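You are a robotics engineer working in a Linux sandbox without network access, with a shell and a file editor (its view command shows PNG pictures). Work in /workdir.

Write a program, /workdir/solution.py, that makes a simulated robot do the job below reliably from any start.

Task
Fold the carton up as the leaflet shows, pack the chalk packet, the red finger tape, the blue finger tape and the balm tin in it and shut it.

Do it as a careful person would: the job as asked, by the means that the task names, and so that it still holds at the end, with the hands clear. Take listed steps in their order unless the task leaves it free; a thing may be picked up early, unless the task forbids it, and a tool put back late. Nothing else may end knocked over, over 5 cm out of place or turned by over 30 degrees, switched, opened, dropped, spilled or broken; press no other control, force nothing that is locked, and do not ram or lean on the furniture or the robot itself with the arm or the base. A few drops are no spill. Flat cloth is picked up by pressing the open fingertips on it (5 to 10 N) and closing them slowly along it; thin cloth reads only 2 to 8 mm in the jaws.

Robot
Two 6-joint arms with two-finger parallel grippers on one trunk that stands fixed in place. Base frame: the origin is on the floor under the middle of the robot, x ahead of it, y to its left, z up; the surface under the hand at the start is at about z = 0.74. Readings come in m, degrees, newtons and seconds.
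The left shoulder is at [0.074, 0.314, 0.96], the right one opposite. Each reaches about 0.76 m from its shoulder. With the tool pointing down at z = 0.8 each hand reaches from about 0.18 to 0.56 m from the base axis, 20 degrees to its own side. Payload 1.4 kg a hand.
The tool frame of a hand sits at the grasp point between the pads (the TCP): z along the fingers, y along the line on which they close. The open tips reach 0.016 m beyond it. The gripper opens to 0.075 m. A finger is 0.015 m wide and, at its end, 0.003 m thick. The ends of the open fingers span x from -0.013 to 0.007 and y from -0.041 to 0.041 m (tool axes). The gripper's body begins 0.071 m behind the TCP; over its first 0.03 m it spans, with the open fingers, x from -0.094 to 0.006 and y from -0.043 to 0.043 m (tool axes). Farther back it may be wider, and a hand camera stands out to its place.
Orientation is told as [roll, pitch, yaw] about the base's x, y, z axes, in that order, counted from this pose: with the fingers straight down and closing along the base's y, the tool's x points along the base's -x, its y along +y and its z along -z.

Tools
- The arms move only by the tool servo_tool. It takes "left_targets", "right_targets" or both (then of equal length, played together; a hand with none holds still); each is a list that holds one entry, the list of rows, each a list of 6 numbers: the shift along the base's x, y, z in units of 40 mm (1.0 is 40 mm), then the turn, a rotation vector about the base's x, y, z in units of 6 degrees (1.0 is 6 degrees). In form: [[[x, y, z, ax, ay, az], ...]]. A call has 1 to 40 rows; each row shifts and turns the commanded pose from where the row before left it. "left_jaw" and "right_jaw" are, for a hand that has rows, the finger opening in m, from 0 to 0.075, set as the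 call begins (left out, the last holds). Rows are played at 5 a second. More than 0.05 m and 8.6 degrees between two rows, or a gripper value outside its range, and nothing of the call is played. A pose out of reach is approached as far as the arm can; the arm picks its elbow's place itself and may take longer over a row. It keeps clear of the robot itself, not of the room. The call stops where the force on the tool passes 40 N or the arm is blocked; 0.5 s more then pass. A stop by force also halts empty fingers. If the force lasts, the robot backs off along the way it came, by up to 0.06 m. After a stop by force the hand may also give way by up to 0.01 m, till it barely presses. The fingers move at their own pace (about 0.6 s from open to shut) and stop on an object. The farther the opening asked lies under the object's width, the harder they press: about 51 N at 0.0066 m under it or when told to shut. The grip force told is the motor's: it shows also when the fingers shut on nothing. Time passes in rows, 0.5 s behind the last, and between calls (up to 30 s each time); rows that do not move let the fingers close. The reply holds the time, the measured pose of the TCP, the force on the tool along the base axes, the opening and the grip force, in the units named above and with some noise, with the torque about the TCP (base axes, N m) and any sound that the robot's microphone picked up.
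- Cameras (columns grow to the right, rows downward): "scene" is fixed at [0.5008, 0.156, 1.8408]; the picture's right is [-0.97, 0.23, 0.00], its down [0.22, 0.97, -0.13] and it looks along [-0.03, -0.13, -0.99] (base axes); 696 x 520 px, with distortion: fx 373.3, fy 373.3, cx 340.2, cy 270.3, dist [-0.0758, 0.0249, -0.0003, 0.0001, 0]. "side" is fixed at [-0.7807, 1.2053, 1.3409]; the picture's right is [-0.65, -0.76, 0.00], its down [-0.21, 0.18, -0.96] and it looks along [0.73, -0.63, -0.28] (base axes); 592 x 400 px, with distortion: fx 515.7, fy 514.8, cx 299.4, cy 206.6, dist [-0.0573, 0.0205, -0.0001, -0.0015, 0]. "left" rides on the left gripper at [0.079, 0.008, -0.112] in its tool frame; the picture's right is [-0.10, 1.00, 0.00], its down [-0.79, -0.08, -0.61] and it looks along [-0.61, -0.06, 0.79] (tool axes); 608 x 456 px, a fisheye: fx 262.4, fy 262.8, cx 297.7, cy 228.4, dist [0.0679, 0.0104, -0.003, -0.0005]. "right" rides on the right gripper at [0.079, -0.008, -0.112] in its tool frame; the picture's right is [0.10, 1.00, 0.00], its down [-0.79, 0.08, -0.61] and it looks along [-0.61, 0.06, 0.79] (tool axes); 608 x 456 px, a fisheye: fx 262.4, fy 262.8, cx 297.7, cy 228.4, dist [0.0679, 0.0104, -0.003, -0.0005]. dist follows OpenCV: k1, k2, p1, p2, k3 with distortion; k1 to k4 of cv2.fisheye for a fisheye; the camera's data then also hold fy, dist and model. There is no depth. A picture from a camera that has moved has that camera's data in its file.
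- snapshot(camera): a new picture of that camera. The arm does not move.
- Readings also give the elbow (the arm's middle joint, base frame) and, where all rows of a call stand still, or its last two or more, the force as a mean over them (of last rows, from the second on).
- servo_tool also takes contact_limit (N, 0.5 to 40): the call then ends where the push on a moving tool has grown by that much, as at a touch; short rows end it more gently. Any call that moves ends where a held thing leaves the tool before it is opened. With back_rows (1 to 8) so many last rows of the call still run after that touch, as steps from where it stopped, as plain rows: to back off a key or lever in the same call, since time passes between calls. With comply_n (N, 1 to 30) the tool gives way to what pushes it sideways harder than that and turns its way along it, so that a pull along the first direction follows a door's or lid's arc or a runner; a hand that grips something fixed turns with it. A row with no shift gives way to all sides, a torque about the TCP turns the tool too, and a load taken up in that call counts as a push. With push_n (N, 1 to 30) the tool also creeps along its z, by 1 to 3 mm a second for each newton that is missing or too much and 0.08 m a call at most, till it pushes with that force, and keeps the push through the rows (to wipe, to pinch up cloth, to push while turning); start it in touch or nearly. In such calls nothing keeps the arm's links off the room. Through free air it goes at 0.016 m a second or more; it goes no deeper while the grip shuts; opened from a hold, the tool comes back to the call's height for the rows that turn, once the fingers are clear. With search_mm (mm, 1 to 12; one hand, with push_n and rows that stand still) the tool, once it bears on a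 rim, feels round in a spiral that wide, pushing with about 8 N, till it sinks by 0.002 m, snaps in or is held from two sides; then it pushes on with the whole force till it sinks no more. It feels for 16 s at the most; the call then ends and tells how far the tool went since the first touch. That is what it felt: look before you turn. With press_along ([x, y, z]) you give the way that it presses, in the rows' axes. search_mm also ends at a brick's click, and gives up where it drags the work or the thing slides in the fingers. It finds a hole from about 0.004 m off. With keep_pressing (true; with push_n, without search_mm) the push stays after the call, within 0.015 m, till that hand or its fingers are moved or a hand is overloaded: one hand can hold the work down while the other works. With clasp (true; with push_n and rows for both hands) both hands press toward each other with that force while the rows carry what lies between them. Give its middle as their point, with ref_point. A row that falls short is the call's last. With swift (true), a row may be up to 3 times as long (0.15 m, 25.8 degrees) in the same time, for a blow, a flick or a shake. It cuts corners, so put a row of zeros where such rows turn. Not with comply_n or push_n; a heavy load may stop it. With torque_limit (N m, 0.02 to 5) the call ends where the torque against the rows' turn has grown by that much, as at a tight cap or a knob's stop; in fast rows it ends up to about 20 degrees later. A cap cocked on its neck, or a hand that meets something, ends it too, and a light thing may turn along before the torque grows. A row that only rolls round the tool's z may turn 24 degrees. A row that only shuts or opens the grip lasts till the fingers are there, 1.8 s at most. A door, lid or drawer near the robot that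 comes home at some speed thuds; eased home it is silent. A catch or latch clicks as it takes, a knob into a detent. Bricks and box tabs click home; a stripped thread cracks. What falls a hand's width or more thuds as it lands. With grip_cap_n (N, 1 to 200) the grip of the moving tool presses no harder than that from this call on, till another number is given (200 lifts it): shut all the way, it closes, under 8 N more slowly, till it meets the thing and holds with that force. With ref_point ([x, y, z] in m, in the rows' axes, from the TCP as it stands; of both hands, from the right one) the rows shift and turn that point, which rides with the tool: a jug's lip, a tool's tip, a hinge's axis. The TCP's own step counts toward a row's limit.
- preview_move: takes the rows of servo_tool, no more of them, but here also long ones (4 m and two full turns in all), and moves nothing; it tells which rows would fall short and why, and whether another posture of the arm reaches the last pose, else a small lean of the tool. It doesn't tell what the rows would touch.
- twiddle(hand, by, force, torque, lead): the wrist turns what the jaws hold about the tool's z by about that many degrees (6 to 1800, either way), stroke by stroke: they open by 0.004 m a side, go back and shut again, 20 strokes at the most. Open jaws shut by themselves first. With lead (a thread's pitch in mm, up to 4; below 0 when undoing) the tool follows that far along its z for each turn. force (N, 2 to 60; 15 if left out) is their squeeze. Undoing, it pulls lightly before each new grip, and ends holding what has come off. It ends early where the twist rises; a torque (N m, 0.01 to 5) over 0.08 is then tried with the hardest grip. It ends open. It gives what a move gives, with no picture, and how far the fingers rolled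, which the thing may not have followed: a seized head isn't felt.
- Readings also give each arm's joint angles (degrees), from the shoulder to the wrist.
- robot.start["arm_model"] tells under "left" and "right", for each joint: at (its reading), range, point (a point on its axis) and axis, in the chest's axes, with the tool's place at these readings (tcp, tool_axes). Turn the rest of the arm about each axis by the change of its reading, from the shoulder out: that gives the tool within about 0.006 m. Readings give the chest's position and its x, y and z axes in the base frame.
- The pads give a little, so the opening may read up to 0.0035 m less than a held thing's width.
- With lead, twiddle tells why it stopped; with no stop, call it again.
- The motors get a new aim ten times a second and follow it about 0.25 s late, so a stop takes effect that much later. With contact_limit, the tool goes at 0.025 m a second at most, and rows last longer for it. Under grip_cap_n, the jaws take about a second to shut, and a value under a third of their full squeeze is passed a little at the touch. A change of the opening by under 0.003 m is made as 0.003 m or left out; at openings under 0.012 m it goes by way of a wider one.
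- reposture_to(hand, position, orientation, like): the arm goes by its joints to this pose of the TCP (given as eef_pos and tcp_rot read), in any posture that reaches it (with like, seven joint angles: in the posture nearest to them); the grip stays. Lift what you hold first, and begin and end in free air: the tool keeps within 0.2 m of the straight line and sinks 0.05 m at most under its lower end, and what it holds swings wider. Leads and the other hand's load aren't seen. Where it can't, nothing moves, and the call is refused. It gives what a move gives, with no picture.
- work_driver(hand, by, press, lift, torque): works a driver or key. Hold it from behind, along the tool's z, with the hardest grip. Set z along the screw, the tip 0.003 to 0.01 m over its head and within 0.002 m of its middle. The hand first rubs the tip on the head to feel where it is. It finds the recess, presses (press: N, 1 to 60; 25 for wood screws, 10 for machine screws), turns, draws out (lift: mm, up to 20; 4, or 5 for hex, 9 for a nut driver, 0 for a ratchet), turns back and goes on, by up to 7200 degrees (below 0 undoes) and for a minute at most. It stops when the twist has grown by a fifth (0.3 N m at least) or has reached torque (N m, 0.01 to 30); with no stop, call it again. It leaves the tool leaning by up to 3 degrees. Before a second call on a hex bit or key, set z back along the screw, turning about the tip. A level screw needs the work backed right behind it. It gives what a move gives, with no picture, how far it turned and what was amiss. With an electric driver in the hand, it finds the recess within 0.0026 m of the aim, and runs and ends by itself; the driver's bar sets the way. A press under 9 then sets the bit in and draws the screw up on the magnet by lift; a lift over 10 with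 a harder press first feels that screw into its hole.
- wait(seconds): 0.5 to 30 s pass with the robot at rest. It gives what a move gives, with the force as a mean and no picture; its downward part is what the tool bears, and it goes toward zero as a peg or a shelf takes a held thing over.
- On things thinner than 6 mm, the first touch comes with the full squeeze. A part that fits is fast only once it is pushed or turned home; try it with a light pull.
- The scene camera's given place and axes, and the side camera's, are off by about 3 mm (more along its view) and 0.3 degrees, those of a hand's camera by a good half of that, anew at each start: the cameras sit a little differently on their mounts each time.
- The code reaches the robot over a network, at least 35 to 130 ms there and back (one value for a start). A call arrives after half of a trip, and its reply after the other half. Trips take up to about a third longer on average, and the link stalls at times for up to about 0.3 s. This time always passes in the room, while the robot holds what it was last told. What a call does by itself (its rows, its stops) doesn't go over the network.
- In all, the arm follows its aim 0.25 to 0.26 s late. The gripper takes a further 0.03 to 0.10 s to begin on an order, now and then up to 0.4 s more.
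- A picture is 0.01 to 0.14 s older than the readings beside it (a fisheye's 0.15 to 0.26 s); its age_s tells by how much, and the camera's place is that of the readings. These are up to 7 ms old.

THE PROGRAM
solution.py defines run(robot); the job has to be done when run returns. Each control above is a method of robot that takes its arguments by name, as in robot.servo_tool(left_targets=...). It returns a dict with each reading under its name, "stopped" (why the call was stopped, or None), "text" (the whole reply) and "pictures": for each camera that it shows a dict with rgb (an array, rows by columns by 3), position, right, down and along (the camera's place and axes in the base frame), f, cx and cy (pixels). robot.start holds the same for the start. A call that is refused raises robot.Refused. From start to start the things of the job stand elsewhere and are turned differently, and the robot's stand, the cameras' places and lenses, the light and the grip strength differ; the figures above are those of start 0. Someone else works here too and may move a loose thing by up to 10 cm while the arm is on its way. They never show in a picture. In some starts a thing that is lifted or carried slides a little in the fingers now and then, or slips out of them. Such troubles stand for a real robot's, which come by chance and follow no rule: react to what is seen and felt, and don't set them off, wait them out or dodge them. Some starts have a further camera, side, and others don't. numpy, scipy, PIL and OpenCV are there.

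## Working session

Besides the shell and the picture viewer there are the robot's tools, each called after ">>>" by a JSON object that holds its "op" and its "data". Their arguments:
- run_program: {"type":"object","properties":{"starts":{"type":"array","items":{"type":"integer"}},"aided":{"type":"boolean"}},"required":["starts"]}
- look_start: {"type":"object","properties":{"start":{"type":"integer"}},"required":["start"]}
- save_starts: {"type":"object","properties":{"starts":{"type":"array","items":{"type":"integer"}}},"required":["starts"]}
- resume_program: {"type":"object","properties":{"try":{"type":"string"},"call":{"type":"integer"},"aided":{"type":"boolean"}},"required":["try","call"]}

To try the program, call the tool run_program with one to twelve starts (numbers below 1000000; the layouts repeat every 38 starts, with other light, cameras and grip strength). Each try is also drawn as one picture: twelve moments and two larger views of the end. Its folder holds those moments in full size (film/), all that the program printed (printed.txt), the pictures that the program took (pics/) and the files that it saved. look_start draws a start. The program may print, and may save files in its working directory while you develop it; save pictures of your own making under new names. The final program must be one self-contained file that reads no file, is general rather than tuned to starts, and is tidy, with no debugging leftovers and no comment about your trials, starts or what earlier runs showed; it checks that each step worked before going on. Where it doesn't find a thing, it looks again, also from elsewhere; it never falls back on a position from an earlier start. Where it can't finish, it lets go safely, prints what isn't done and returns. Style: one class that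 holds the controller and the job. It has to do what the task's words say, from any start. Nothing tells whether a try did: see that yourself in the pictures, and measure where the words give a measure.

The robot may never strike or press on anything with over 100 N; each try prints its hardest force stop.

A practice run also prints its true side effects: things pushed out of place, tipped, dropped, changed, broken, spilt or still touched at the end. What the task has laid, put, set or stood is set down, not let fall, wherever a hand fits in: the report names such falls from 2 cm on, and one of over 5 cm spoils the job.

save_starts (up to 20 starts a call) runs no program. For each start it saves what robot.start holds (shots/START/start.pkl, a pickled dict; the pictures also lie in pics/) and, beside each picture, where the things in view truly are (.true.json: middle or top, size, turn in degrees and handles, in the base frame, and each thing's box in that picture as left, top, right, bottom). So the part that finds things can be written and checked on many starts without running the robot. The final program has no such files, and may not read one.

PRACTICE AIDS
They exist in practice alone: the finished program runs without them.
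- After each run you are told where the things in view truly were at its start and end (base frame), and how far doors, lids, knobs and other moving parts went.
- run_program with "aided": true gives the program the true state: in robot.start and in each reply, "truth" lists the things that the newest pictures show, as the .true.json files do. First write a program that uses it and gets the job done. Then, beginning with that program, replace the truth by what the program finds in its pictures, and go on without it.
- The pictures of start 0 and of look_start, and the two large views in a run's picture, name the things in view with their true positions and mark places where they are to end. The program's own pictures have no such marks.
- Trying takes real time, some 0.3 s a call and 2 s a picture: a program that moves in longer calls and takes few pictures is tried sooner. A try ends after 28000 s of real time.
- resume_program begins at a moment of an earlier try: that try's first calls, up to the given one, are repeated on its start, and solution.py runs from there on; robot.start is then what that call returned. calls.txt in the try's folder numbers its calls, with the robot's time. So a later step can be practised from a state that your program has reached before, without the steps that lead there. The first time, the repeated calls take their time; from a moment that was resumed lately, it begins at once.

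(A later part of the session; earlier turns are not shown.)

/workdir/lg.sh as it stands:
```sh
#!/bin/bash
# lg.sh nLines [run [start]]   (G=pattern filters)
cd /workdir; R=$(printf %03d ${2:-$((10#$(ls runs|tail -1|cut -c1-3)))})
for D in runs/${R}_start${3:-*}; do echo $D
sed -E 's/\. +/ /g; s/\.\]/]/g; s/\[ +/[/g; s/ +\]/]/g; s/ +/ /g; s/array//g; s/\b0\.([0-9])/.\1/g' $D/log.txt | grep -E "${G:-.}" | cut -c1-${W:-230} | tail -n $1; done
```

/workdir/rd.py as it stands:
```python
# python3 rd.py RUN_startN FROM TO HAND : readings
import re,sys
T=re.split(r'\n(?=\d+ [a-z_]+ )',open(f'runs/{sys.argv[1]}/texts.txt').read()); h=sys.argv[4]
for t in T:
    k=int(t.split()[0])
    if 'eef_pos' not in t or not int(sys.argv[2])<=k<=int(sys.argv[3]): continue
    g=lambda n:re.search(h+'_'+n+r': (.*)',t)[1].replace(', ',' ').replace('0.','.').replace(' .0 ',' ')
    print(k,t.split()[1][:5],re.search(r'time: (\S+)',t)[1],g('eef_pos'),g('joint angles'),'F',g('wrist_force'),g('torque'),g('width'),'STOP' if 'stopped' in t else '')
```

```bash
cd /workdir && for r in 93 94 95 96 97; do ./lg.sh 30 $r | cut -c1-210 | grep -v "STOP\|truth\|####"; done
```

```text
runs/093_start60
281 .42 cmd [53 31 86 44 93 7] lag [-.3 1.2 -1.5 1.5 0 -.8] dp [2 -2 -3] da 1.4 [-2.6, -2.9, -.3]
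283 .44 cmd [53 35 79 46 93 6] lag [-.3 1.1 -1.1 1.5 -.2 -.8] dp [1 -4 -4] da 1.7 [-3.0, -3.3, -.7]
285 .46 cmd [53 40 71 49 93 6] lag [-.4 .8 -.5 1.3 -.3 -.9] dp [0 -5 -5] da 1.7 [-1.8, -2.8, -1.1]
287 .48 cmd [52 45 63 53 93 6] lag [-.4 1.2 -1.1 1.6 -.5 -1] dp [0 -4 -5] da 1.8 [-2.8, -4.2, -1.2]
289 .50 cmd [52 51 52 57 92 6] lag [-.4 .8 -.6 1.5 -.7 -1] dp [-1 -5 -5] da 1.9 [-3.4, -4.5, -.4]
291 .52 cmd [52 59 37 64 92 6] lag [-.4 .6 .1 .1 -.6 -.9] dp [1 -3 -6] da 1.1 [-5.0, -5.9, -1.8]
291 the right hand cannot reach [.423 .1 .86] cmd [52 59 37 64 92 6] lag [-.4 .6 .1 .1 -.6 -.9] dp [1 -3 -6] da 1.1 [-5.0, -5.9, -1.8]
302 F10 cmd [49 35 119 22 91 -40] lag [.1 2.9 2.3 -.3 -1.5 -.4] dp [-20 -17 -23] da 5.1 [.9, .0, 13.9]
304 F18 cmd [49 37 121 22 89 -40] lag [-.1 4.8 3.2 .6 -2.9 -.3] dp [-35 -29 -34] da 9.0 [1.9, 2.2, 19.7]
306 F22 cmd [49 38 121 23 88 -39] lag [-.2 5.7 3.8 .9 -3.5 -.3] dp [-42 -35 -39] da 10.9 [1.7, 1.5, 23.9]
308 F24 cmd [49 39 122 23 88 -39] lag [-.2 6.2 4.1 1.2 -3.8 -.2] dp [-47 -39 -42] da 12.1 [3.0, 1.5, 26.0]
310 F26 cmd [49 39 122 23 87 -39] lag [-.4 6.5 4.4 1.4 -4.1 -.2] dp [-50 -43 -44] da 12.9 [1.8, 3.3, 26.4]
312 F28 cmd [49 40 122 23 87 -39] lag [-.4 6.7 4.8 1.6 -4.4 -.2] dp [-54 -46 -45] da 13.8 [3.9, 3.5, 27.9]
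314 F30 cmd [49 40 123 23 86 -39] lag [-.3 7 5 1.8 -4.7 -.1] dp [-58 -48 -46] da 14.6 [3.2, 3.8, 28.9]
316 F32 cmd [49 41 123 23 86 -39] lag [-.4 7.4 5.3 2.1 -5 -0] dp [-62 -52 -48] da 15.7 [4.3, 4.2, 31.4]
318 F34 cmd [49 41 123 24 85 -39] lag [-.4 7.9 5.6 2.3 -5.3 0] dp [-66 -56 -50] da 16.7 [4.5, 5.6, 33.1]
320 stopped in row 1 (right hand): the arm was blocked cmd [49 42 124 24 85 -39] lag [0 9.9 6.8 1.4 -7.7 .7] dp [-82 -59 -64] da 19.7 [.2, -1.0, 9.2]
332 F10 cmd [37 44 104 29 89 -52] lag [.2 3.8 1.9 .1 -1.4 -.1] dp [-25 -13 -31] da 6.0 [1.6, -.2, 13.1]
334 F18 cmd [37 47 105 30 87 -52] lag [.2 5.9 3.3 1.3 -3 .1] dp [-48 -24 -47] da 10.9 [2.3, 1.4, 20.4]
336 F22 cmd [37 48 106 31 86 -51] lag [-0 6.9 3.7 1.9 -3.9 .2] dp [-57 -29 -53] da 13.2 [1.9, 1.4, 23.5]
338 F24 cmd [37 49 106 31 86 -51] lag [.1 7.4 4.1 2.3 -4.3 .3] dp [-64 -32 -57] da 14.5 [2.1, 1.6, 24.7]
340 F26 cmd [37 49 107 31 85 -51] lag [-.1 7.9 4.5 2.7 -4.7 .3] dp [-69 -36 -59] da 15.8 [3.2, 1.6, 26.7]
342 F28 cmd [37 50 107 31 85 -51] lag [-.1 8.1 4.8 3 -5 .4] dp [-75 -38 -60] da 16.7 [3.2, 2.3, 28.5]
344 F30 cmd [37 50 107 32 84 -51] lag [-0 8.5 5.2 3.3 -5.4 .5] dp [-81 -41 -62] da 17.9 [3.1, 2.4, 28.3]
346 F32 cmd [37 51 108 32 84 -51] lag [-.1 9 5.6 3.6 -5.9 .5] dp [-87 -44 -65] da 19.2 [2.8, 2.3, 29.3]
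348 F34 cmd [37 52 108 32 83 -51] lag [-.2 9.5 6 4 -6.3 .6] dp [-93 -48 -67] da 20.5 [4.6, 2.6, 32.5]
350 F36 cmd [37 52 109 32 83 -51] lag [-.3 10 6.4 4.2 -6.6 .6] dp [-98 -52 -69] da 21.7 [5.7, 2.9, 33.9]
runs/094_start60
256 start cmd [0 55 58 47 93 2] lag [-.2 1.3 -.9 .7 .3 -.8] dp [-1 -3 -7] da 1.3 [-7.5, .4, -1.1] t=256.0
258 .53 .02 .86 n=7 dt=2.1 cmd [0 52 47 59 93 2] lag [-.1 1 -.3 .6 .2 -.7] dp [-2 -2 -7] da 1.4 [-7.3, -.4, -1.4] t=258.1
260 .53 .02 .8 n=7 dt=2.1 cmd [0 55 60 45 93 2] lag [-.1 .5 .9 -1.1 .2 -.6] dp [-1 -2 -9] da .7 [1.1, .7, -.3] t=260.2
262 .53 .008 .86 n=11 dt=3.0 cmd [0 52 47 59 93 2] lag [-.2 .6 .6 .2 .2 -.7] dp [-3 -3 -8] da 1.5 [-6.6, -.3, -2.1] t=263.2
264 .53 .008 .8 n=11 dt=2.9 cmd [0 55 60 45 93 2] lag [-.1 -.1 .7 -.6 .2 -.6] dp [-1 -2 -2] da .6 [3.3, .7, .5] t=266.1
266 .53 .02 .86 n=3 dt=1.5 cmd [0 52 47 59 93 2] lag [-.2 .1 -.6 1.8 .2 -.7] dp [-5 -3 1] da 1.5 [-3.4, -.1, -.8] t=267.6
268 .53 .02 .8 n=4 dt=1.5 cmd [0 55 60 45 93 2] lag [-.1 0 1.1 -1.5 .2 -.6] dp [1 -2 -5] da .7 [2.9, .4, .4] t=269.1
274 start cmd [52 51 67 43 93 6] lag [-.3 1 -.6 .5 -.8 -1] dp [1 -2 -6] da 1.3 [-4.3, -4.8, .2] t=279.9
276 .49 .02 .86 n=7 dt=2.2 cmd [52 46 58 55 92 6] lag [-.2 -2.3 .1 .5 -.6 -.9] dp [1 -1 19] da 1.8 [.9, 1.6, -1.4] t=282.1
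278 .49 .02 .8 n=7 dt=2.1 cmd [52 51 69 41 93 6] lag [-.3 .7 1.8 -1.5 -.6 -.9] dp [-1 -5 -14] da 1.3 [-1.2, .6, 1.7] t=284.2
280 .49 .008 .86 n=11 dt=2.9 cmd [52 46 58 55 93 6] lag [-.2 -1.9 -1.3 1 -.6 -.8] dp [3 2 22] da 2.3 [-.6, -1.0, -1.5] t=287.1
282 .49 .008 .8 n=11 dt=3.0 cmd [52 50 69 41 93 6] lag [-.3 .9 1.5 -1.1 -.5 -.8] dp [-2 -5 -15] da 1.5 [-.2, .1, 1.6] t=290.1
284 .49 .02 .86 n=3 dt=1.5 cmd [52 46 58 55 92 6] lag [-.2 -2.5 .3 1.3 -.6 -.7] dp [-2 -4 19] da 1.1 [.0, 1.0, -1.5] t=291.6
286 .49 .02 .8 n=4 dt=1.6 cmd [52 51 69 41 93 6] lag [-.3 .9 1.2 -1.7 -.4 -.7] dp [1 -2 -13] da .7 [-.2, .2, 1.3] t=293.2
292 start cmd [53 35 94 30 93 7] lag [-.2 1 -.8 -.9 -.1 -.7] dp [5 4 -3] da .8 [-2.5, -3.5, .8] t=299.8
294 .42 .02 .86 n=7 dt=2.1 cmd [53 28 86 44 93 7] lag [-.2 -1.9 -1 1 -.1 -.6] dp [3 2 19] da 1.9 [-.2, -.7, -2.1] t=301.9
296 .42 .02 .8 n=7 dt=2.1 cmd [53 35 96 30 93 7] lag [-.1 .7 1.1 -1 .1 -.6] dp [-1 -5 -10] da 1.0 [-.2, .6, 1.1] t=304.0
298 .42 .008 .86 n=11 dt=2.9 cmd [53 28 86 44 93 7] lag [-.1 -1.8 -1.1 .9 -.1 -.5] dp [3 2 18] da 2.0 [-.4, .1, -2.4] t=306.9
300 .42 .008 .8 n=11 dt=3.0 cmd [53 35 96 30 93 7] lag [-.1 .7 1.2 -.8 0 -.6] dp [-2 -6 -10] da 1.2 [.3, 1.1, 1.5] t=309.9
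302 .42 .02 .86 n=3 dt=1.3 cmd [53 28 86 44 93 7] lag [-.1 -1.7 -.7 2.2 -.1 -.5] dp [-2 -3 14] da .5 [-.1, .7, -1.3] t=311.2
304 .42 .02 .8 n=4 dt=1.5 cmd [53 35 96 30 93 7] lag [-.1 .5 1.4 -1.7 .1 -.6] dp [-0 -3 -9] da .5 [-.2, .7, .9] t=312.7
runs/095_start50
514 l .3 y 24 20 stopped in row 6 (left hand): the arm was blocked dq [.5 7.3 3.6 3.1 .9 .8] dp [-59 40 -40] dr 14.3 cmd [34 35 130 20 70 -52]
514 !! FAULT Fault('x') [] 
532 l .34 y 0 26 stopped in row 1 (left hand): the arm was blocked dq [.1 8.9 3.9 -5.4 -9.2 -1] dp [-50 7 -65] dr 11.8 cmd [40 53 102 38 80 -51]
532 !! FAULT Fault('x') [] 
548 l .39 y 0 23 stopped in row 1 (left hand): the arm was blocked dq [.1 8.8 4.1 -4.4 -8.3 -.8] dp [-52 7 -72] dr 11.8 cmd [36 60 88 46 81 -55]
548 !! FAULT Fault('x') [] 
566 l .36 x 0 26 ok dq [.1 8.9 3.6 -13.4 -.8 .2] dp [-7 0 -84] dr 1.2 cmd [32 67 74 44 88 32]
568 l .36 x 0 28 ok dq [.1 9.2 4 -14.4 -.8 .2] dp [-7 0 -88] dr 1.4 cmd [32 68 74 43 88 32]
570 l .36 x 0 30 ok dq [.2 9.9 3.9 -15.4 -.8 .2] dp [-6 -0 -93] dr 1.8 cmd [32 68 74 42 88 32]
572 l .36 x 0 32 ok dq [.2 10.5 4.2 -16.4 -.9 .2] dp [-7 0 -99] dr 1.9 cmd [32 69 75 41 88 32]
574 l .36 x 0 34 stopped in row 1 (left hand): the force on the too dq [.2 11.5 5.1 -17.5 -1 .2] dp [-13 2 -109] dr 1.3 cmd [32 70 75 40 88 32]
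574 !! FAULT Fault('x') [] 
592 r .31 y 0 26 ok dq [-0 7.4 3.5 -2.5 -8.4 -.7] dp [-52 -7 -42] dr 11.9 cmd [36 39 125 28 79 -60]
594 r .31 y 0 28 ok dq [.1 7.8 3.8 -2.6 -9 -.7] dp [-56 -8 -44] dr 12.7 cmd [36 40 125 28 79 -60]
596 r .31 y 0 30 stopped in row 1 (right hand): the arm was blocked dq [0 9 4.5 -2.5 -9.9 -.8] dp [-66 -12 -50] dr 14.8 cmd [36 40 126 28 78 -60]
596 !! FAULT Fault('x') [] 
614 r .39 y 0 26 ok dq [.2 8.8 4.5 -1.3 -7.7 -.7] dp [-68 -10 -60] dr 14.2 cmd [29 51 106 38 79 -66]
616 r .39 y 0 28 ok dq [.2 9.4 4.8 -1.3 -8.3 -.8] dp [-73 -11 -64] dr 15.2 cmd [29 52 106 38 79 -66]
618 r .39 y 0 30 ok dq [.2 10 5.1 -1.3 -8.8 -.7] dp [-79 -12 -66] dr 16.3 cmd [29 53 106 38 78 -66]
620 r .39 y 0 32 ok dq [.2 10.6 5.4 -1.2 -9.4 -.8] dp [-84 -13 -69] dr 17.4 cmd [29 53 107 38 78 -66]
622 r .39 y 0 34 stopped in row 1 (right hand): the force on the to dq [.3 11.9 6.3 -1.1 -10.2 -.9] dp [-97 -17 -78] dr 19.8 cmd [29 54 107 38 77 -66]
622 !! FAULT Fault('x') [] 
runs/096_start50
494 -x never k23 dp [-114 -0 -53] dr [-0 22.1 -.4] F [3.0, -7.7, 33.8] T [.08, -.28, .13] at [.4233, .4073, .7447]
528 +x never k23 dp [78 -9 -89] dr [-1.8 -9.9 .1] F [-2.1, 2.6, 26.4] T [-.01, -.01, .06] at [.471, .4165, .7808]
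562 +y never k23 dp [-11 101 -68] dr [19 -1.2 -3.9] F [-2.9, -18.8, 22.7] T [-.11, -.3, -.1] at [.4399, .4264, .7597]
596 -y never k23 dp [-13 -115 -63] dr [-23.5 .7 3] F [-2.5, 20.6, 20.6] T [.1, -.17, -.03] at [.4421, .4024, .7541]
630 rx never k23 dp [-13 -2 -63] dr [-4.4 -.9 3.4] F [-2.8, -8.0, 24.4] T [.0, -.09, .02] at [.4419, .4095, .7544]
664 ry never k23 dp [-23 -9 -72] dr [-2.9 15.1 1.6] F [4.4, -.8, 24.4] T [.03, -.45, -.04] at [.4516, .4159, .7636]
692 -ry last k16 dp [-4 -6 -55] dr [-.7 -1.1 -1.1] F [-10.4, -1.9, 37.2] T [.1, -.01, -.01] at [.4328, .4126, .7463]
692 -ry stop k17 dp [-5 -6 -58] dr [-.6 -.4 -1.4] F [.0, .3, 2.5] T [.04, .02, -.02] at [.4345, .4125, .7495]
runs/097_start50
486 shut last 30 dq [-.1 9.3 3.4 -10.6 -5.8 -.6] dp [-26 0 -74] dr [-3.2 5.3 .4] F [-1.1, 1.0, 37.8] T [-.11, -.12, -.02] z .7551
486 shut 32 the force on the tool pas
511 near last 30 dq [-1.3 8.8 2.8 -15.4 -4.3 -2.2] dp [4 -7 -75] dr [-5.9 -.2 -.6] F [-9.6, 1.6, 36.4] T [-.16, -1.06, -.07] z .7559
511 near 32 the force on the tool pas
536 far last 30 dq [.5 10 5.1 -6.3 -7.4 .6] dp [-58 14 -74] dr [-.2 11.4 1.4] F [5.5, .4, 39.5] T [-.02, 1.05, -.05] z .7551
536 far 32 the force on the tool pas
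561 far40 last 30 dq [.3 9.5 4.8 -8 -7.6 .2] dp [-48 8 -74] dr [-1.8 9.6 1] F [2.6, .3, 37.4] T [.01, .51, -.01] z .7554
561 far40 32 the force on the tool pas
584 relax last 28 dq [.4 8 4.3 -5.4 -6.5 1] dp [-47 9 -62] dr [-.5 9.4 1.6] F [5.2, -.6, 32.7] T [.01, .93, -.03] z .7553
584 relax 30 the force on the tool pas
609 relax2 last 30 dq [.6 7.6 3.8 -4.9 -7 1.7] dp [-46 5 -59] dr [-1 9.3 2.2] F [4.0, 1.3, 30.3] T [.0, .81, -.13] z .7572
609 relax2 32 the force on the tool pas
634 roll never 32 dq [-.4 10.3 4 -21.3 -2.6 -4.2] dp [13 -13 -112] dr [-7.5 -4.6 -2.6] F [-2.7, 1.4, 37.7] T [-.06, -.99, -.04] z .7693
```

```bash
cd /workdir && python3 pn.py "099_start[56]0" | cut -c1-130; grep calibrated runs/099_start*/log.txt | sed -E 's/ +/ /g; s/runs.099_start//; s/.log.txt:[0-9]+ calibrated//' | cut -c1-60; python3 rd.py 099_start60 992 1000 right; python3 rd.py 099_start60 1075 1112 right
```

```text
50 _side -1 l 0.0 -0.8/74 -0.3/74 0.9/75 0.9/69 0.9/66 0.9/66 0.3/43 -> 0/0
50 _side -1 l 0.0 -0.9/74 -0.4/74 0.8/75 0.8/70 0.9/66 0.9/66 0.6/37 -> 0/0
50 _side -1 l 0.0 -0.5/75 -0.3/75 0.9/75 0.9/69 0.9/66 0.9/66 0.2/41 -> 0/0
50 _side -1 l 0.0 -0.6/75 -0.2/75 0.8/75 0.8/69 0.8/66 0.9/66 0.5/44 -> 0/0
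50 _side -1 l 0.0 -0.5/75 -0.1/75 0.9/75 0.7/68 0.9/67 0.9/67 0.5/35 -> 0/0
50 _side -1 l 0.0 -0.6/75 -0.3/75 0.9/75 0.8/69 0.8/66 0.8/66 0.4/37 -> 0/0
50 _side -1 l 0.0 -0.6/75 -0.0/75 0.9/75 0.9/68 0.9/67 0.9/67 0.6/48 0.3/35 -> 0/0
50 _side -1 l 0.0 -0.2/75 0.0/75 0.9/75 0.9/68 0.8/67 0.9/67 0.7/60 -> 541 !! STOP stopped in row 9 (
50 _side -1 l 6.48 -0.4/75 0.2/75 0.4/69 0.5/67 0.6/67 0.8/60 0.7/44 -> 19/11
50 _side 1 l 0.0 0.0/75 -> 690 !! STOP stopped in row 7 (
50 _side 1 l 0.40 0.0/74 -> 710 !! STOP stopped in row 6 (
50 _side 1 l 0.28 1.1/74 1.1/75 1.2/68 1.1/65 1.2/65 1.3/64 1.1/57 -> 739 !! STOP stopped in row 9 (
50 _side 1 l 13.8 1.1/75 1.2/75 1.2/68 1.2/64 1.2/60 1.3/60 1.3/57 1.1/47 0.9/44 -> 27/25
50 front  l 0.0 -0.9/74 -0.2/74 1.0/74 1.1/69 1.1/66 1.1/66 1.1/65 1.0/63 0.8/57 -> 14/1
50 front  l 14.0 -0.9/75 -0.2/75 0.8/75 1.1/69 1.1/65 1.1/65 1.0/64 0.9/60 0.7/53 -> 17/2
50 front  l 16.8 -0.9/75 -0.2/75 0.9/75 1.1/69 1.2/65 1.2/65 0.9/62 0.9/57 0.6/47 -> 21/3
50 _wing -1 r 0.0 1.0/75 1.0/75 0.5/69 1.0/67 1.0/67 1.1/65 0.7/62 0.2/57 -> 25/27
50 _wing 1 r 0.0 0.9/75 1.1/75 1.2/68 1.1/65 1.2/62 1.1/62 1.2/61 0.9/58 0.5/54 -> 23/25
50 _flap  r 0.0 -0.5/75 0.2/75 0.5/70 0.5/67 0.4/67 1.0/65 0.7/62 0.4/57 -> 27/27
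60 _side -1 l 0.0 -0.0/75 1.1/75 0.7/69 1.0/67 1.0/67 1.1/65 0.8/64 0.4/34 -> 12/13
60 _side -1 l 12.4 0.2/74 1.1/74 0.8/69 1.0/67 1.1/67 1.0/64 0.6/60 0.1/55 -> 27/28
60 _side 1 l 0.0 0.3/75 0.5/75 0.6/69 0.9/66 1.0/61 1.0/61 1.2/60 0.9/59 0.6/57 -> 17/19
60 front  l 0.0 -0.3/75 0.3/75 0.4/70 0.9/67 0.9/67 1.0/65 0.8/64 0.5/61 -> 14/6
60 front  l 13.8 -0.0/75 0.3/75 0.5/70 0.9/66 0.9/66 0.8/64 0.7/61 0.3/56 -> 20/16
60 _wing -1 r 0.0 0.0/75 -> 999 !! STOP stopped in row 8 (
60 _wing -1 r 0.0 0.0/75 -> 1019 !! STOP stopped in row 7 
60 _wing -1 r 0.0 0.0/75 -> 1039 !! STOP stopped in row 6 
60 _wing -1 r 0.0 0.0/75 -> 1059 !! STOP stopped in row 5 
60 _wing -1 r 0.0 0.9/75 1.4/75 -> 1080 !! STOP stopped in row 2 
60 _wing -1 r 0.0 1.2/75 1.3/75 1.3/70 1.5/65 1.5/65 1.2/56 1.2/35 -> 6/6
60 _wing -1 r 6.34 1.4/75 1.5/75 1.1/69 1.5/65 1.4/65 1.5/51 0.8/36 -> 9/8
60 _wing -1 r 8.65 1.2/74 1.4/75 -> 1153 !! STOP stopped in row 2 
60 _wing -1 r 6.61 1.3/75 1.5/75 1.5/69 1.5/65 1.4/65 1.7/47 0.8/35 -> 10/10
60 _wing -1 r 9.86 0.9/75 1.1/75 1.0/69 1.4/64 1.8/38 1.7/38 1.7/38 -> 14/13
39 left True [0.1 0.2 0.5 0.3 1. 0.4] [ 1.1 1.3 -5.1 -1.7 -0
39 right True [-0.1 -0. -0.4 -2.8 -1.2 1.5] [ 4.5 0.9 -1.7 -
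40 left True [-0.2 0.2 0.8 1.8 0.8 -0.1] [ 1.5 1.5 -5.7 1.1 
40 right True [-0.3 -0.3 0.3 -3.7 -2.8 -1.8] [ 7.1 2. -4.9 -
41 left True [-0. 0.4 0.1 2.8 -0.2 1.8] [-5.5 -1. -4.6 0.6 -
41 right True [-0.4 -0.1 -0.4 -3.3 -1.1 0.8] [-1.9 -0.7 -3.2
44 left True [-0.4 -0.3 0.1 -4. -1.2 -2.1] [ 5. 6. 0.2 -0.9 
44 right True [-0. 0.2 0.1 0.8 1.1 -0.6] [ 3.1 4.7 -3.3 1.9 
45 left True [-0.3 0.3 0.8 0.3 -1. -3.1] [-1.4 0.5 -6. 3. -0
45 right True [-0.4 0.1 0.3 -2.8 -0.1 -2.3] [-0.9 -1.4 -3.5 
49 left True [-0.6 0.2 0.3 -1.2 -1.4 -1.8] [ 8.7 4.7 -4.2 0.
49 right True [ 0.5 -0.6 0.3 -0.7 2. -0.8] [11.7 4.5 -2. -0.
50 left True [ 0.1 0.5 0.1 -5.5 0.1 -0.2] [-0.4 4.1 -3.4 -2.
50 right True [ 0.5 -0.3 -0.4 -1. 2.1 4.6] [-2. 3.3 -1. 2.8 
57 left True [-0.2 0.5 0.8 0.4 -0.6 6.6] [-0.8 3.4 -7.9 0.7 
57 right True [ 0.3 0.6 1.2 -2.6 1.1 3.3] [ 0.4 5.8 -9.7 0.1
60 left True [-0.2 0.4 0.2 1.7 0.4 -2.6] [ 2. -0.8 -6.5 1.6 
60 right True [ 0. -1.1 0.9 10.4 -2.6 -1.5] [ 3.7 -0.5 -0.8 
64 left True [ 0.2 0.2 0.6 1.3 1.8 -3.3] [-5.9 9. -4.9 -2. -
64 right True [-0.2 0.3 0.4 -1.7 -0.9 0.1] [-1.8 9.1 -4.8 0.
993 servo 1084.4 [.517 -.1388 .823] [24.5 49.3 7.4 51.1 9.9 -64.9] F [-4.1 -2.4 .2] [.01 -.03 .03] .0747 
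995 servo 1086.8 [.5169 -.1391 .7784] [24.6 53.2 74.0 43.6 91.4 -64.6] F [.3 -.2 1.9] [-.01 .06 .06] .0747 
997 servo 1088.9 [.5126 -.1389 .7614] [24.7 54.8 75.0 41.8 91.1 -64.5] F [-1.8 -.8 12.5] [-.08 .51 -.06] .0747 
999 servo 1091.7 [.5131 -.1404 .7659] [24.7 54.2 75.2 42.0 91.5 -64.6] F [-.3 -.6 6.2] [-.03 .31 -.06] .0747 STOP
1000 repos 1092.5 [.5132 -.1405 .7663] [24.7 54.1 75.2 42.0 91.5 -64.6] F [-2.5 -.6 3.3] [.01 .22 -.02] .0747 
1075 servo 1179.5 [.5159 -.1392 .7782] [24.6 53.0 74.5 43.3 91.4 -64.6] F [.4 .2 1.5] [.02 .07 .07] .0747 
1077 servo 1181.6 [.512 -.1386 .7615] [24.8 54.8 75.2 41.7 91.2 -64.5] F [.3 .1 13.2] [-.04 .46 -.05] .0747 
1079 servo 1183.4 [.5127 -.1386 .7598] [24.9 55.0 75.1 41.5 91.4 -64.4] F [2.0 1.6 18.1] [-.14 .99 -.04] .0747 
1080 servo 1185.1 [.5135 -.1405 .767] [24.8 54.1 75.3 42.0 91.8 -64.5] F [-.1 -1.7 2.6] [-.02 .28 -.02] .0685 STOP
1081 repos 1185.9 [.5136 -.1406 .7673] [24.7 54.1 75.2 42.0 91.8 -64.5] F [-1.1 -.2 1.9] [-.01 .2 .01] .0682 
1083 servo 1187.6 [.5143 -.1403 .7676] [24.8 54.0 75.3 41.8 91.9 -64.5] F [-5.0 -3.0 1.1] [.0 .03] .075 
1085 servo 1190.5 [.5144 -.1417 .8895] [24.6 46.4 6.4 64.9 91.9 -64.7] F [.3 -.6 -1.8] [-.01 -.04 .0] .075 
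1086 repos 1191.4 [.5158 -.1418 .8989] [24.6 46.2 58.7 66.4 92.0 -64.7] F [-.9 -.5 -1.8] [.04 .01 -.03] .075 
1088 servo 1195.3 [.2819 -.3448 .9044] [-8.3 -6.5 127.3 5.1 92.4 -7.2] F [2.7 .3 .3] [.02 .03] .075 
1091 servo 1199.6 [.4665 -.2111 .8604] [1.4 25.2 101.5 39.0 7.9 -77.4] F [-4.0 -.5 -.1] [.01 .01 -.05] .075 
1092 wait 1200.7 [.4658 -.2103 .8602] [1.4 25.3 101.4 39.4 7.6 -78.1] F [-4.3 -.1 -.7] [-.02 -.07 -.06] .075 
1096 servo 1203.2 [.515 -.1376 .8213] [24.7 49.0 71.5 5.2 91.0 -64.7] F [-4.8 -2.8 .8] [.02 .02 .04] .075 
1098 servo 1205.3 [.5154 -.1379 .7778] [24.8 52.9 74.8 42.9 91.4 -64.3] F [-.2 .1 1.8] [.03 .06 .01] .075 
1100 servo 1207.4 [.511 -.1377 .7618] [24.9 54.5 75.5 41.5 91.0 -64.3] F [.3 -.9 13.4] [-.07 .63 -.05] .075 
1102 servo 1209.1 [.5118 -.1376 .7599] [24.9 54.8 75.4 41.2 91.2 -64.2] F [1.3 .1 18.2] [-.14 .93 -.05] .075 
1103 servo 1210.3 [.5111 -.1377 .76] [24.9 54.8 75.5 41.2 91.2 -64.2] F [-2.1 17.8] [-.06 .85 -.05] .0704 
1104 servo 1211.5 [.5125 -.1372 .7603] [25.0 54.8 75.4 41.1 91.3 -64.1] F [1.0 1.1 18.8] [-.08 .91 -.02] .0648 
1105 servo 1217.4 [.5124 -.1374 .7602] [25.0 54.8 75.4 41.1 91.4 -64.2] F [1.0 .5 18.4] [-.05 .92 -.15] .0648 
1107 servo 1220.6 [.4998 -.1336 .7764] [27.6 43.1 96.9 19.6 96.3 -61.7] F [4.4 -.7 11.6] [-.08 .39 .0] .0564 
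1109 servo 1223.1 [.4817 -.1321 .7809] [3.5 37.0 111.3 3.3 101.0 -6.0] F [5.0 .9 12.0] [-.03 .26 .04] .0347 
1111 servo 1225.5 [.4945 -.1349 .7997] [3.5 35.1 112.6 -.7 104.2 -6.4] F [3.6 .1 4.6] [-.02 .19 .05] .0744 
```

```bash
cd /workdir; ls; wc -l src/*.py; cat src/a_head.py src/b_class.py
```

```text
__pycache__
an.py
build.py
cal1.py
cal2.py
cal23.pkl
cal24.pkl
cal3.py
cal4.py
cam.py
core.py
ctl.py
dev.py
devtail.py
e.py
e1.py
ed.py
edge.py
errs.pkl
fit0.py
go.sh
jb.py
jl.py
kin.py
lag.py
last.sh
lg.sh
lg2.sh
m1.png
m2.png
mk.sh
mock.py
mont.py
mv.sh
off.py
old
pics
pn.py
pv.py
rd.py
runs
shots
sides.py
sm.py
solution.py
src
start0
stops.py
sub.py
summ.py
sv.py
sv2.py
t1.py
t2.py
t3.py
tab.py
tc.py
tr.py
vt.py
x_extra.py
z23left.npy
z23right.npy
  129 src/a_head.py
  280 src/a_shape.py
   54 src/b_class.py
  277 src/c_arm.py
  217 src/d_see.py
  164 src/e_about.py
  408 src/f_fold.py
  214 src/g_pack.py
   85 src/h_shut.py
 1828 total
"""Folds a flat mailer carton, packs four small things into it and shuts it."""
import re
from collections import namedtuple
from itertools import product
from types import SimpleNamespace

import cv2
import numpy as np
from scipy.optimize import least_squares
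from scipy.spatial.transform import Rotation

HANDS = {"left": 1, "right": -1}       # and the sign of y on their side
X, Y, UP = np.eye(3)
DEGREE = np.pi / 180
TABLE = 0.74
TABLE_MIDDLE = np.array([0.5, 0.05])   # of the part that is searched
TABLE_GRID = np.stack(np.meshgrid(np.arange(0.1, 1, 0.005), np.arange(-0.75, 0.75, 0.005), TABLE,
                                  indexing="ij"), -1)[:, :, 0]
HOME = np.array([0.29, 0.34, 0.88])    # where the left hand waits; the right one opposite
TIP = np.array([0, 0, 0.016])          # the fingertips, in the tool frame
JAW = 0.075                            # the widest opening
DOWN = np.diag([-1.0, 1.0, -1.0])      # the tool's axes at roll = pitch = yaw = 0

# The arms: which of the told joints move, and how these give way.
JOINTS = [0, 1, 3, 4, 5, 6]
STIFFNESS = np.array([80.0, 80, 80, 10, 10, 10])               # N m / rad
FRICTION = np.radians([0.33, 1.15, 0.95, 0.9, 0.75, 0.62])       # lag behind the command
FLEX = np.radians([0.12, 0.08, 0.15, 0.55, 0.55, 0.55])        # unread bend per N m
TRUE_POSTURE = np.radians([0, 35, 85, 60, 90, 0])              # where the read TCP is right, whatever the joints' zeros
STRAIGHT_ELBOW = np.radians(18)                                # the arm shakes when it is straighter
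GRIPPER_CORNERS = np.array([[-0.044, 0.075, -0.09], [-0.044, -0.075, -0.09], [0.1, 0, -0.12]])
HULL = np.array([[x, y * sign, z] for sign in (1, -1) for x, y, z in (
    (0, 0.041, 0.016), (-0.094, 0.043, -0.071), (-0.044, 0.062, -0.09), (0.1, 0.018, -0.12), (-0.044, 0.04, -0.24))])
CHEST_FRONT, CHEST_MARGIN = 0.15, 0.01
LINK_MASS = np.array([1.3, 1.0, 0.45, 0.4, 0.7])
# Likely size of an arm's errors: joint zeros, sag, shift and tilt against the scene camera, link lengths, camera mount.
ARM_ERROR = np.r_[np.radians([0.8, 0.8, 0.8, 3, 2, 3]), np.radians([0.1, 0.2, 0.5, 0.5]), [0.007, 0.007, 0.004],
                  np.radians([0.4] * 2), [0.006] * 2, [0.0015] * 3]

SIGHTS = 24                            # views from which these are learnt
UNEXPLAINED = np.repeat([0.0008, 0.2 * DEGREE], 3)             # what is left of them in a view
FAIR_FIT = 0.46                        # the least share of the carton's rims that a view must bear out

# A point of a path: the tool's `spot` is `at` a place, the tool has the axes `turn`
# and pushes there with `force`.
Way = namedtuple("Way", "at turn force spot", defaults=(np.zeros(3), TIP))


class Fault(Exception):
    """A step did not go as planned."""


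class Stopped(Fault):
    """The robot has stopped a move."""


class OutOfReach(Fault):
    """The work would have to lie farther ahead by `shift`, or nearer if that is negative."""

    def __init__(self, hand, shift):
        super().__init__(f"the work is too {'near' if shift > 0 else 'far'} for the {hand} hand")
        self.shift = shift


def sin(degrees):
    return np.sin(np.radians(degrees))


def cos(degrees):
    return np.cos(np.radians(degrees))


def unit(vector):
    return np.asarray(vector, float) / np.linalg.norm(vector)


def wrap(degrees):
    return (degrees + 180) % 360 - 180


def spin(vector):
    """The rotation matrix of a rotation vector."""
    return Rotation.from_rotvec(vector).as_matrix()


def about(axis, degrees):
    return spin(unit(axis) * np.radians(degrees))


def between(a, b):
    """The rotation vector that turns the axes a into the axes b."""
    return Rotation.from_matrix(b @ a.T).as_rotvec()


def square(matrix):
    """The nearest rotation matrix."""
    u, _, v = np.linalg.svd(matrix)
    return u @ v


def slant(camera, lean=0, way=X, tilt=0):
    """Tool axes with the camera on a given side and the fingers down.

    The fingers then swing toward `way` by `tilt`, and away from the camera's side by `lean`.
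    """
    z = unit(way * sin(tilt) - UP * cos(tilt))
    x = unit(camera - z * (z @ camera))
    return about(np.cross(UP, camera), lean) @ np.stack([x, np.cross(z, x), z], 1)


def finger(turn, side, opening):
    """In the tool frame, the tip of the finger that lies toward `side`."""
    return TIP + Y * np.sign(turn[:, 1] @ side) * opening / 2


def hull(way):
    """The outermost points of the hand."""
    return way.at + (HULL - way.spot) @ way.turn.T


def raised(way, level):
    """The way, without its push, lifted till no part of the hand is under the level."""
    return Way(way.at + UP * max(0, level - hull(way)[:, 2].min()), way.turn, spot=way.spot)


def rising(out, angle):
    """The direction of card that lay along `out` and is folded up by the angle."""
    return out * cos(angle) + UP * sin(angle)

class CartonPacker:
    """The controller and the job."""

    def __init__(self, robot):
        self.robot, self.now = robot, robot.start
        self.arms = {hand: self.make_arm(hand) for hand in HANDS}
        self.lost = set()                       # hands whose commanded pose the robot has changed by itself
        self.clicks = 0
        self.table_colour = {camera: table_colour(develop(robot.start["pictures"][camera])) for camera in ("scene", *HANDS)}
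        self.edge = self.wall = -np.inf         # x of the table's near edge, y of the wall on the right
        self.leaflet = np.zeros((0, 3))         # the part of the table that it covers
        self.foot = np.inf                      # the least x of that part
        self.place = None                       # of the carton: x, y, heading
        self.folds = dict.fromkeys(PARTS, 0.0)
        self.items = {}                         # name: place
        for hand in HANDS:
            self.arms[hand].bias = self.chain(hand, TRUE_POSTURE)[2][:3]
            self.take_over(hand)

    def steps(self):
        return [("finding the carton and the things", self.get_bearings),
                ("making room", self.make_room),
                ("folding the sides up", self.fold_sides),
                ("folding the ears in", self.fold_ears),
                ("folding the front wall up and rolling it in", self.fold_front),
                ("creasing the lid's wings and flap", self.crease_lid),
                ("folding the back wall up", self.fold_back),
                ("packing", self.pack),
                ("shutting the lid", self.shut)]

    def work(self):
        """Do the steps in order, and leave the hands clear whatever comes of them."""
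        steps = self.steps()
        for number, (_, step) in enumerate(steps):
            try:
                step()
            except Exception as trouble:
                print(f"Gave up: {trouble}. Not done:", "; ".join(name for name, _ in steps[number:]))
                break
        self.recover()

    def persist(self, failure, look, done, act, tries=4):
        """Look, and act till a look shows that it is done; `act` gets the number of its try."""
        for attempt in range(tries + 1):
            try:
                look()
                if done():
                    return
                if attempt < tries:
                    act(attempt)
            except Fault as fault:
                print("Trying again:", fault)
                self.recover()
        raise Fault(failure)
```

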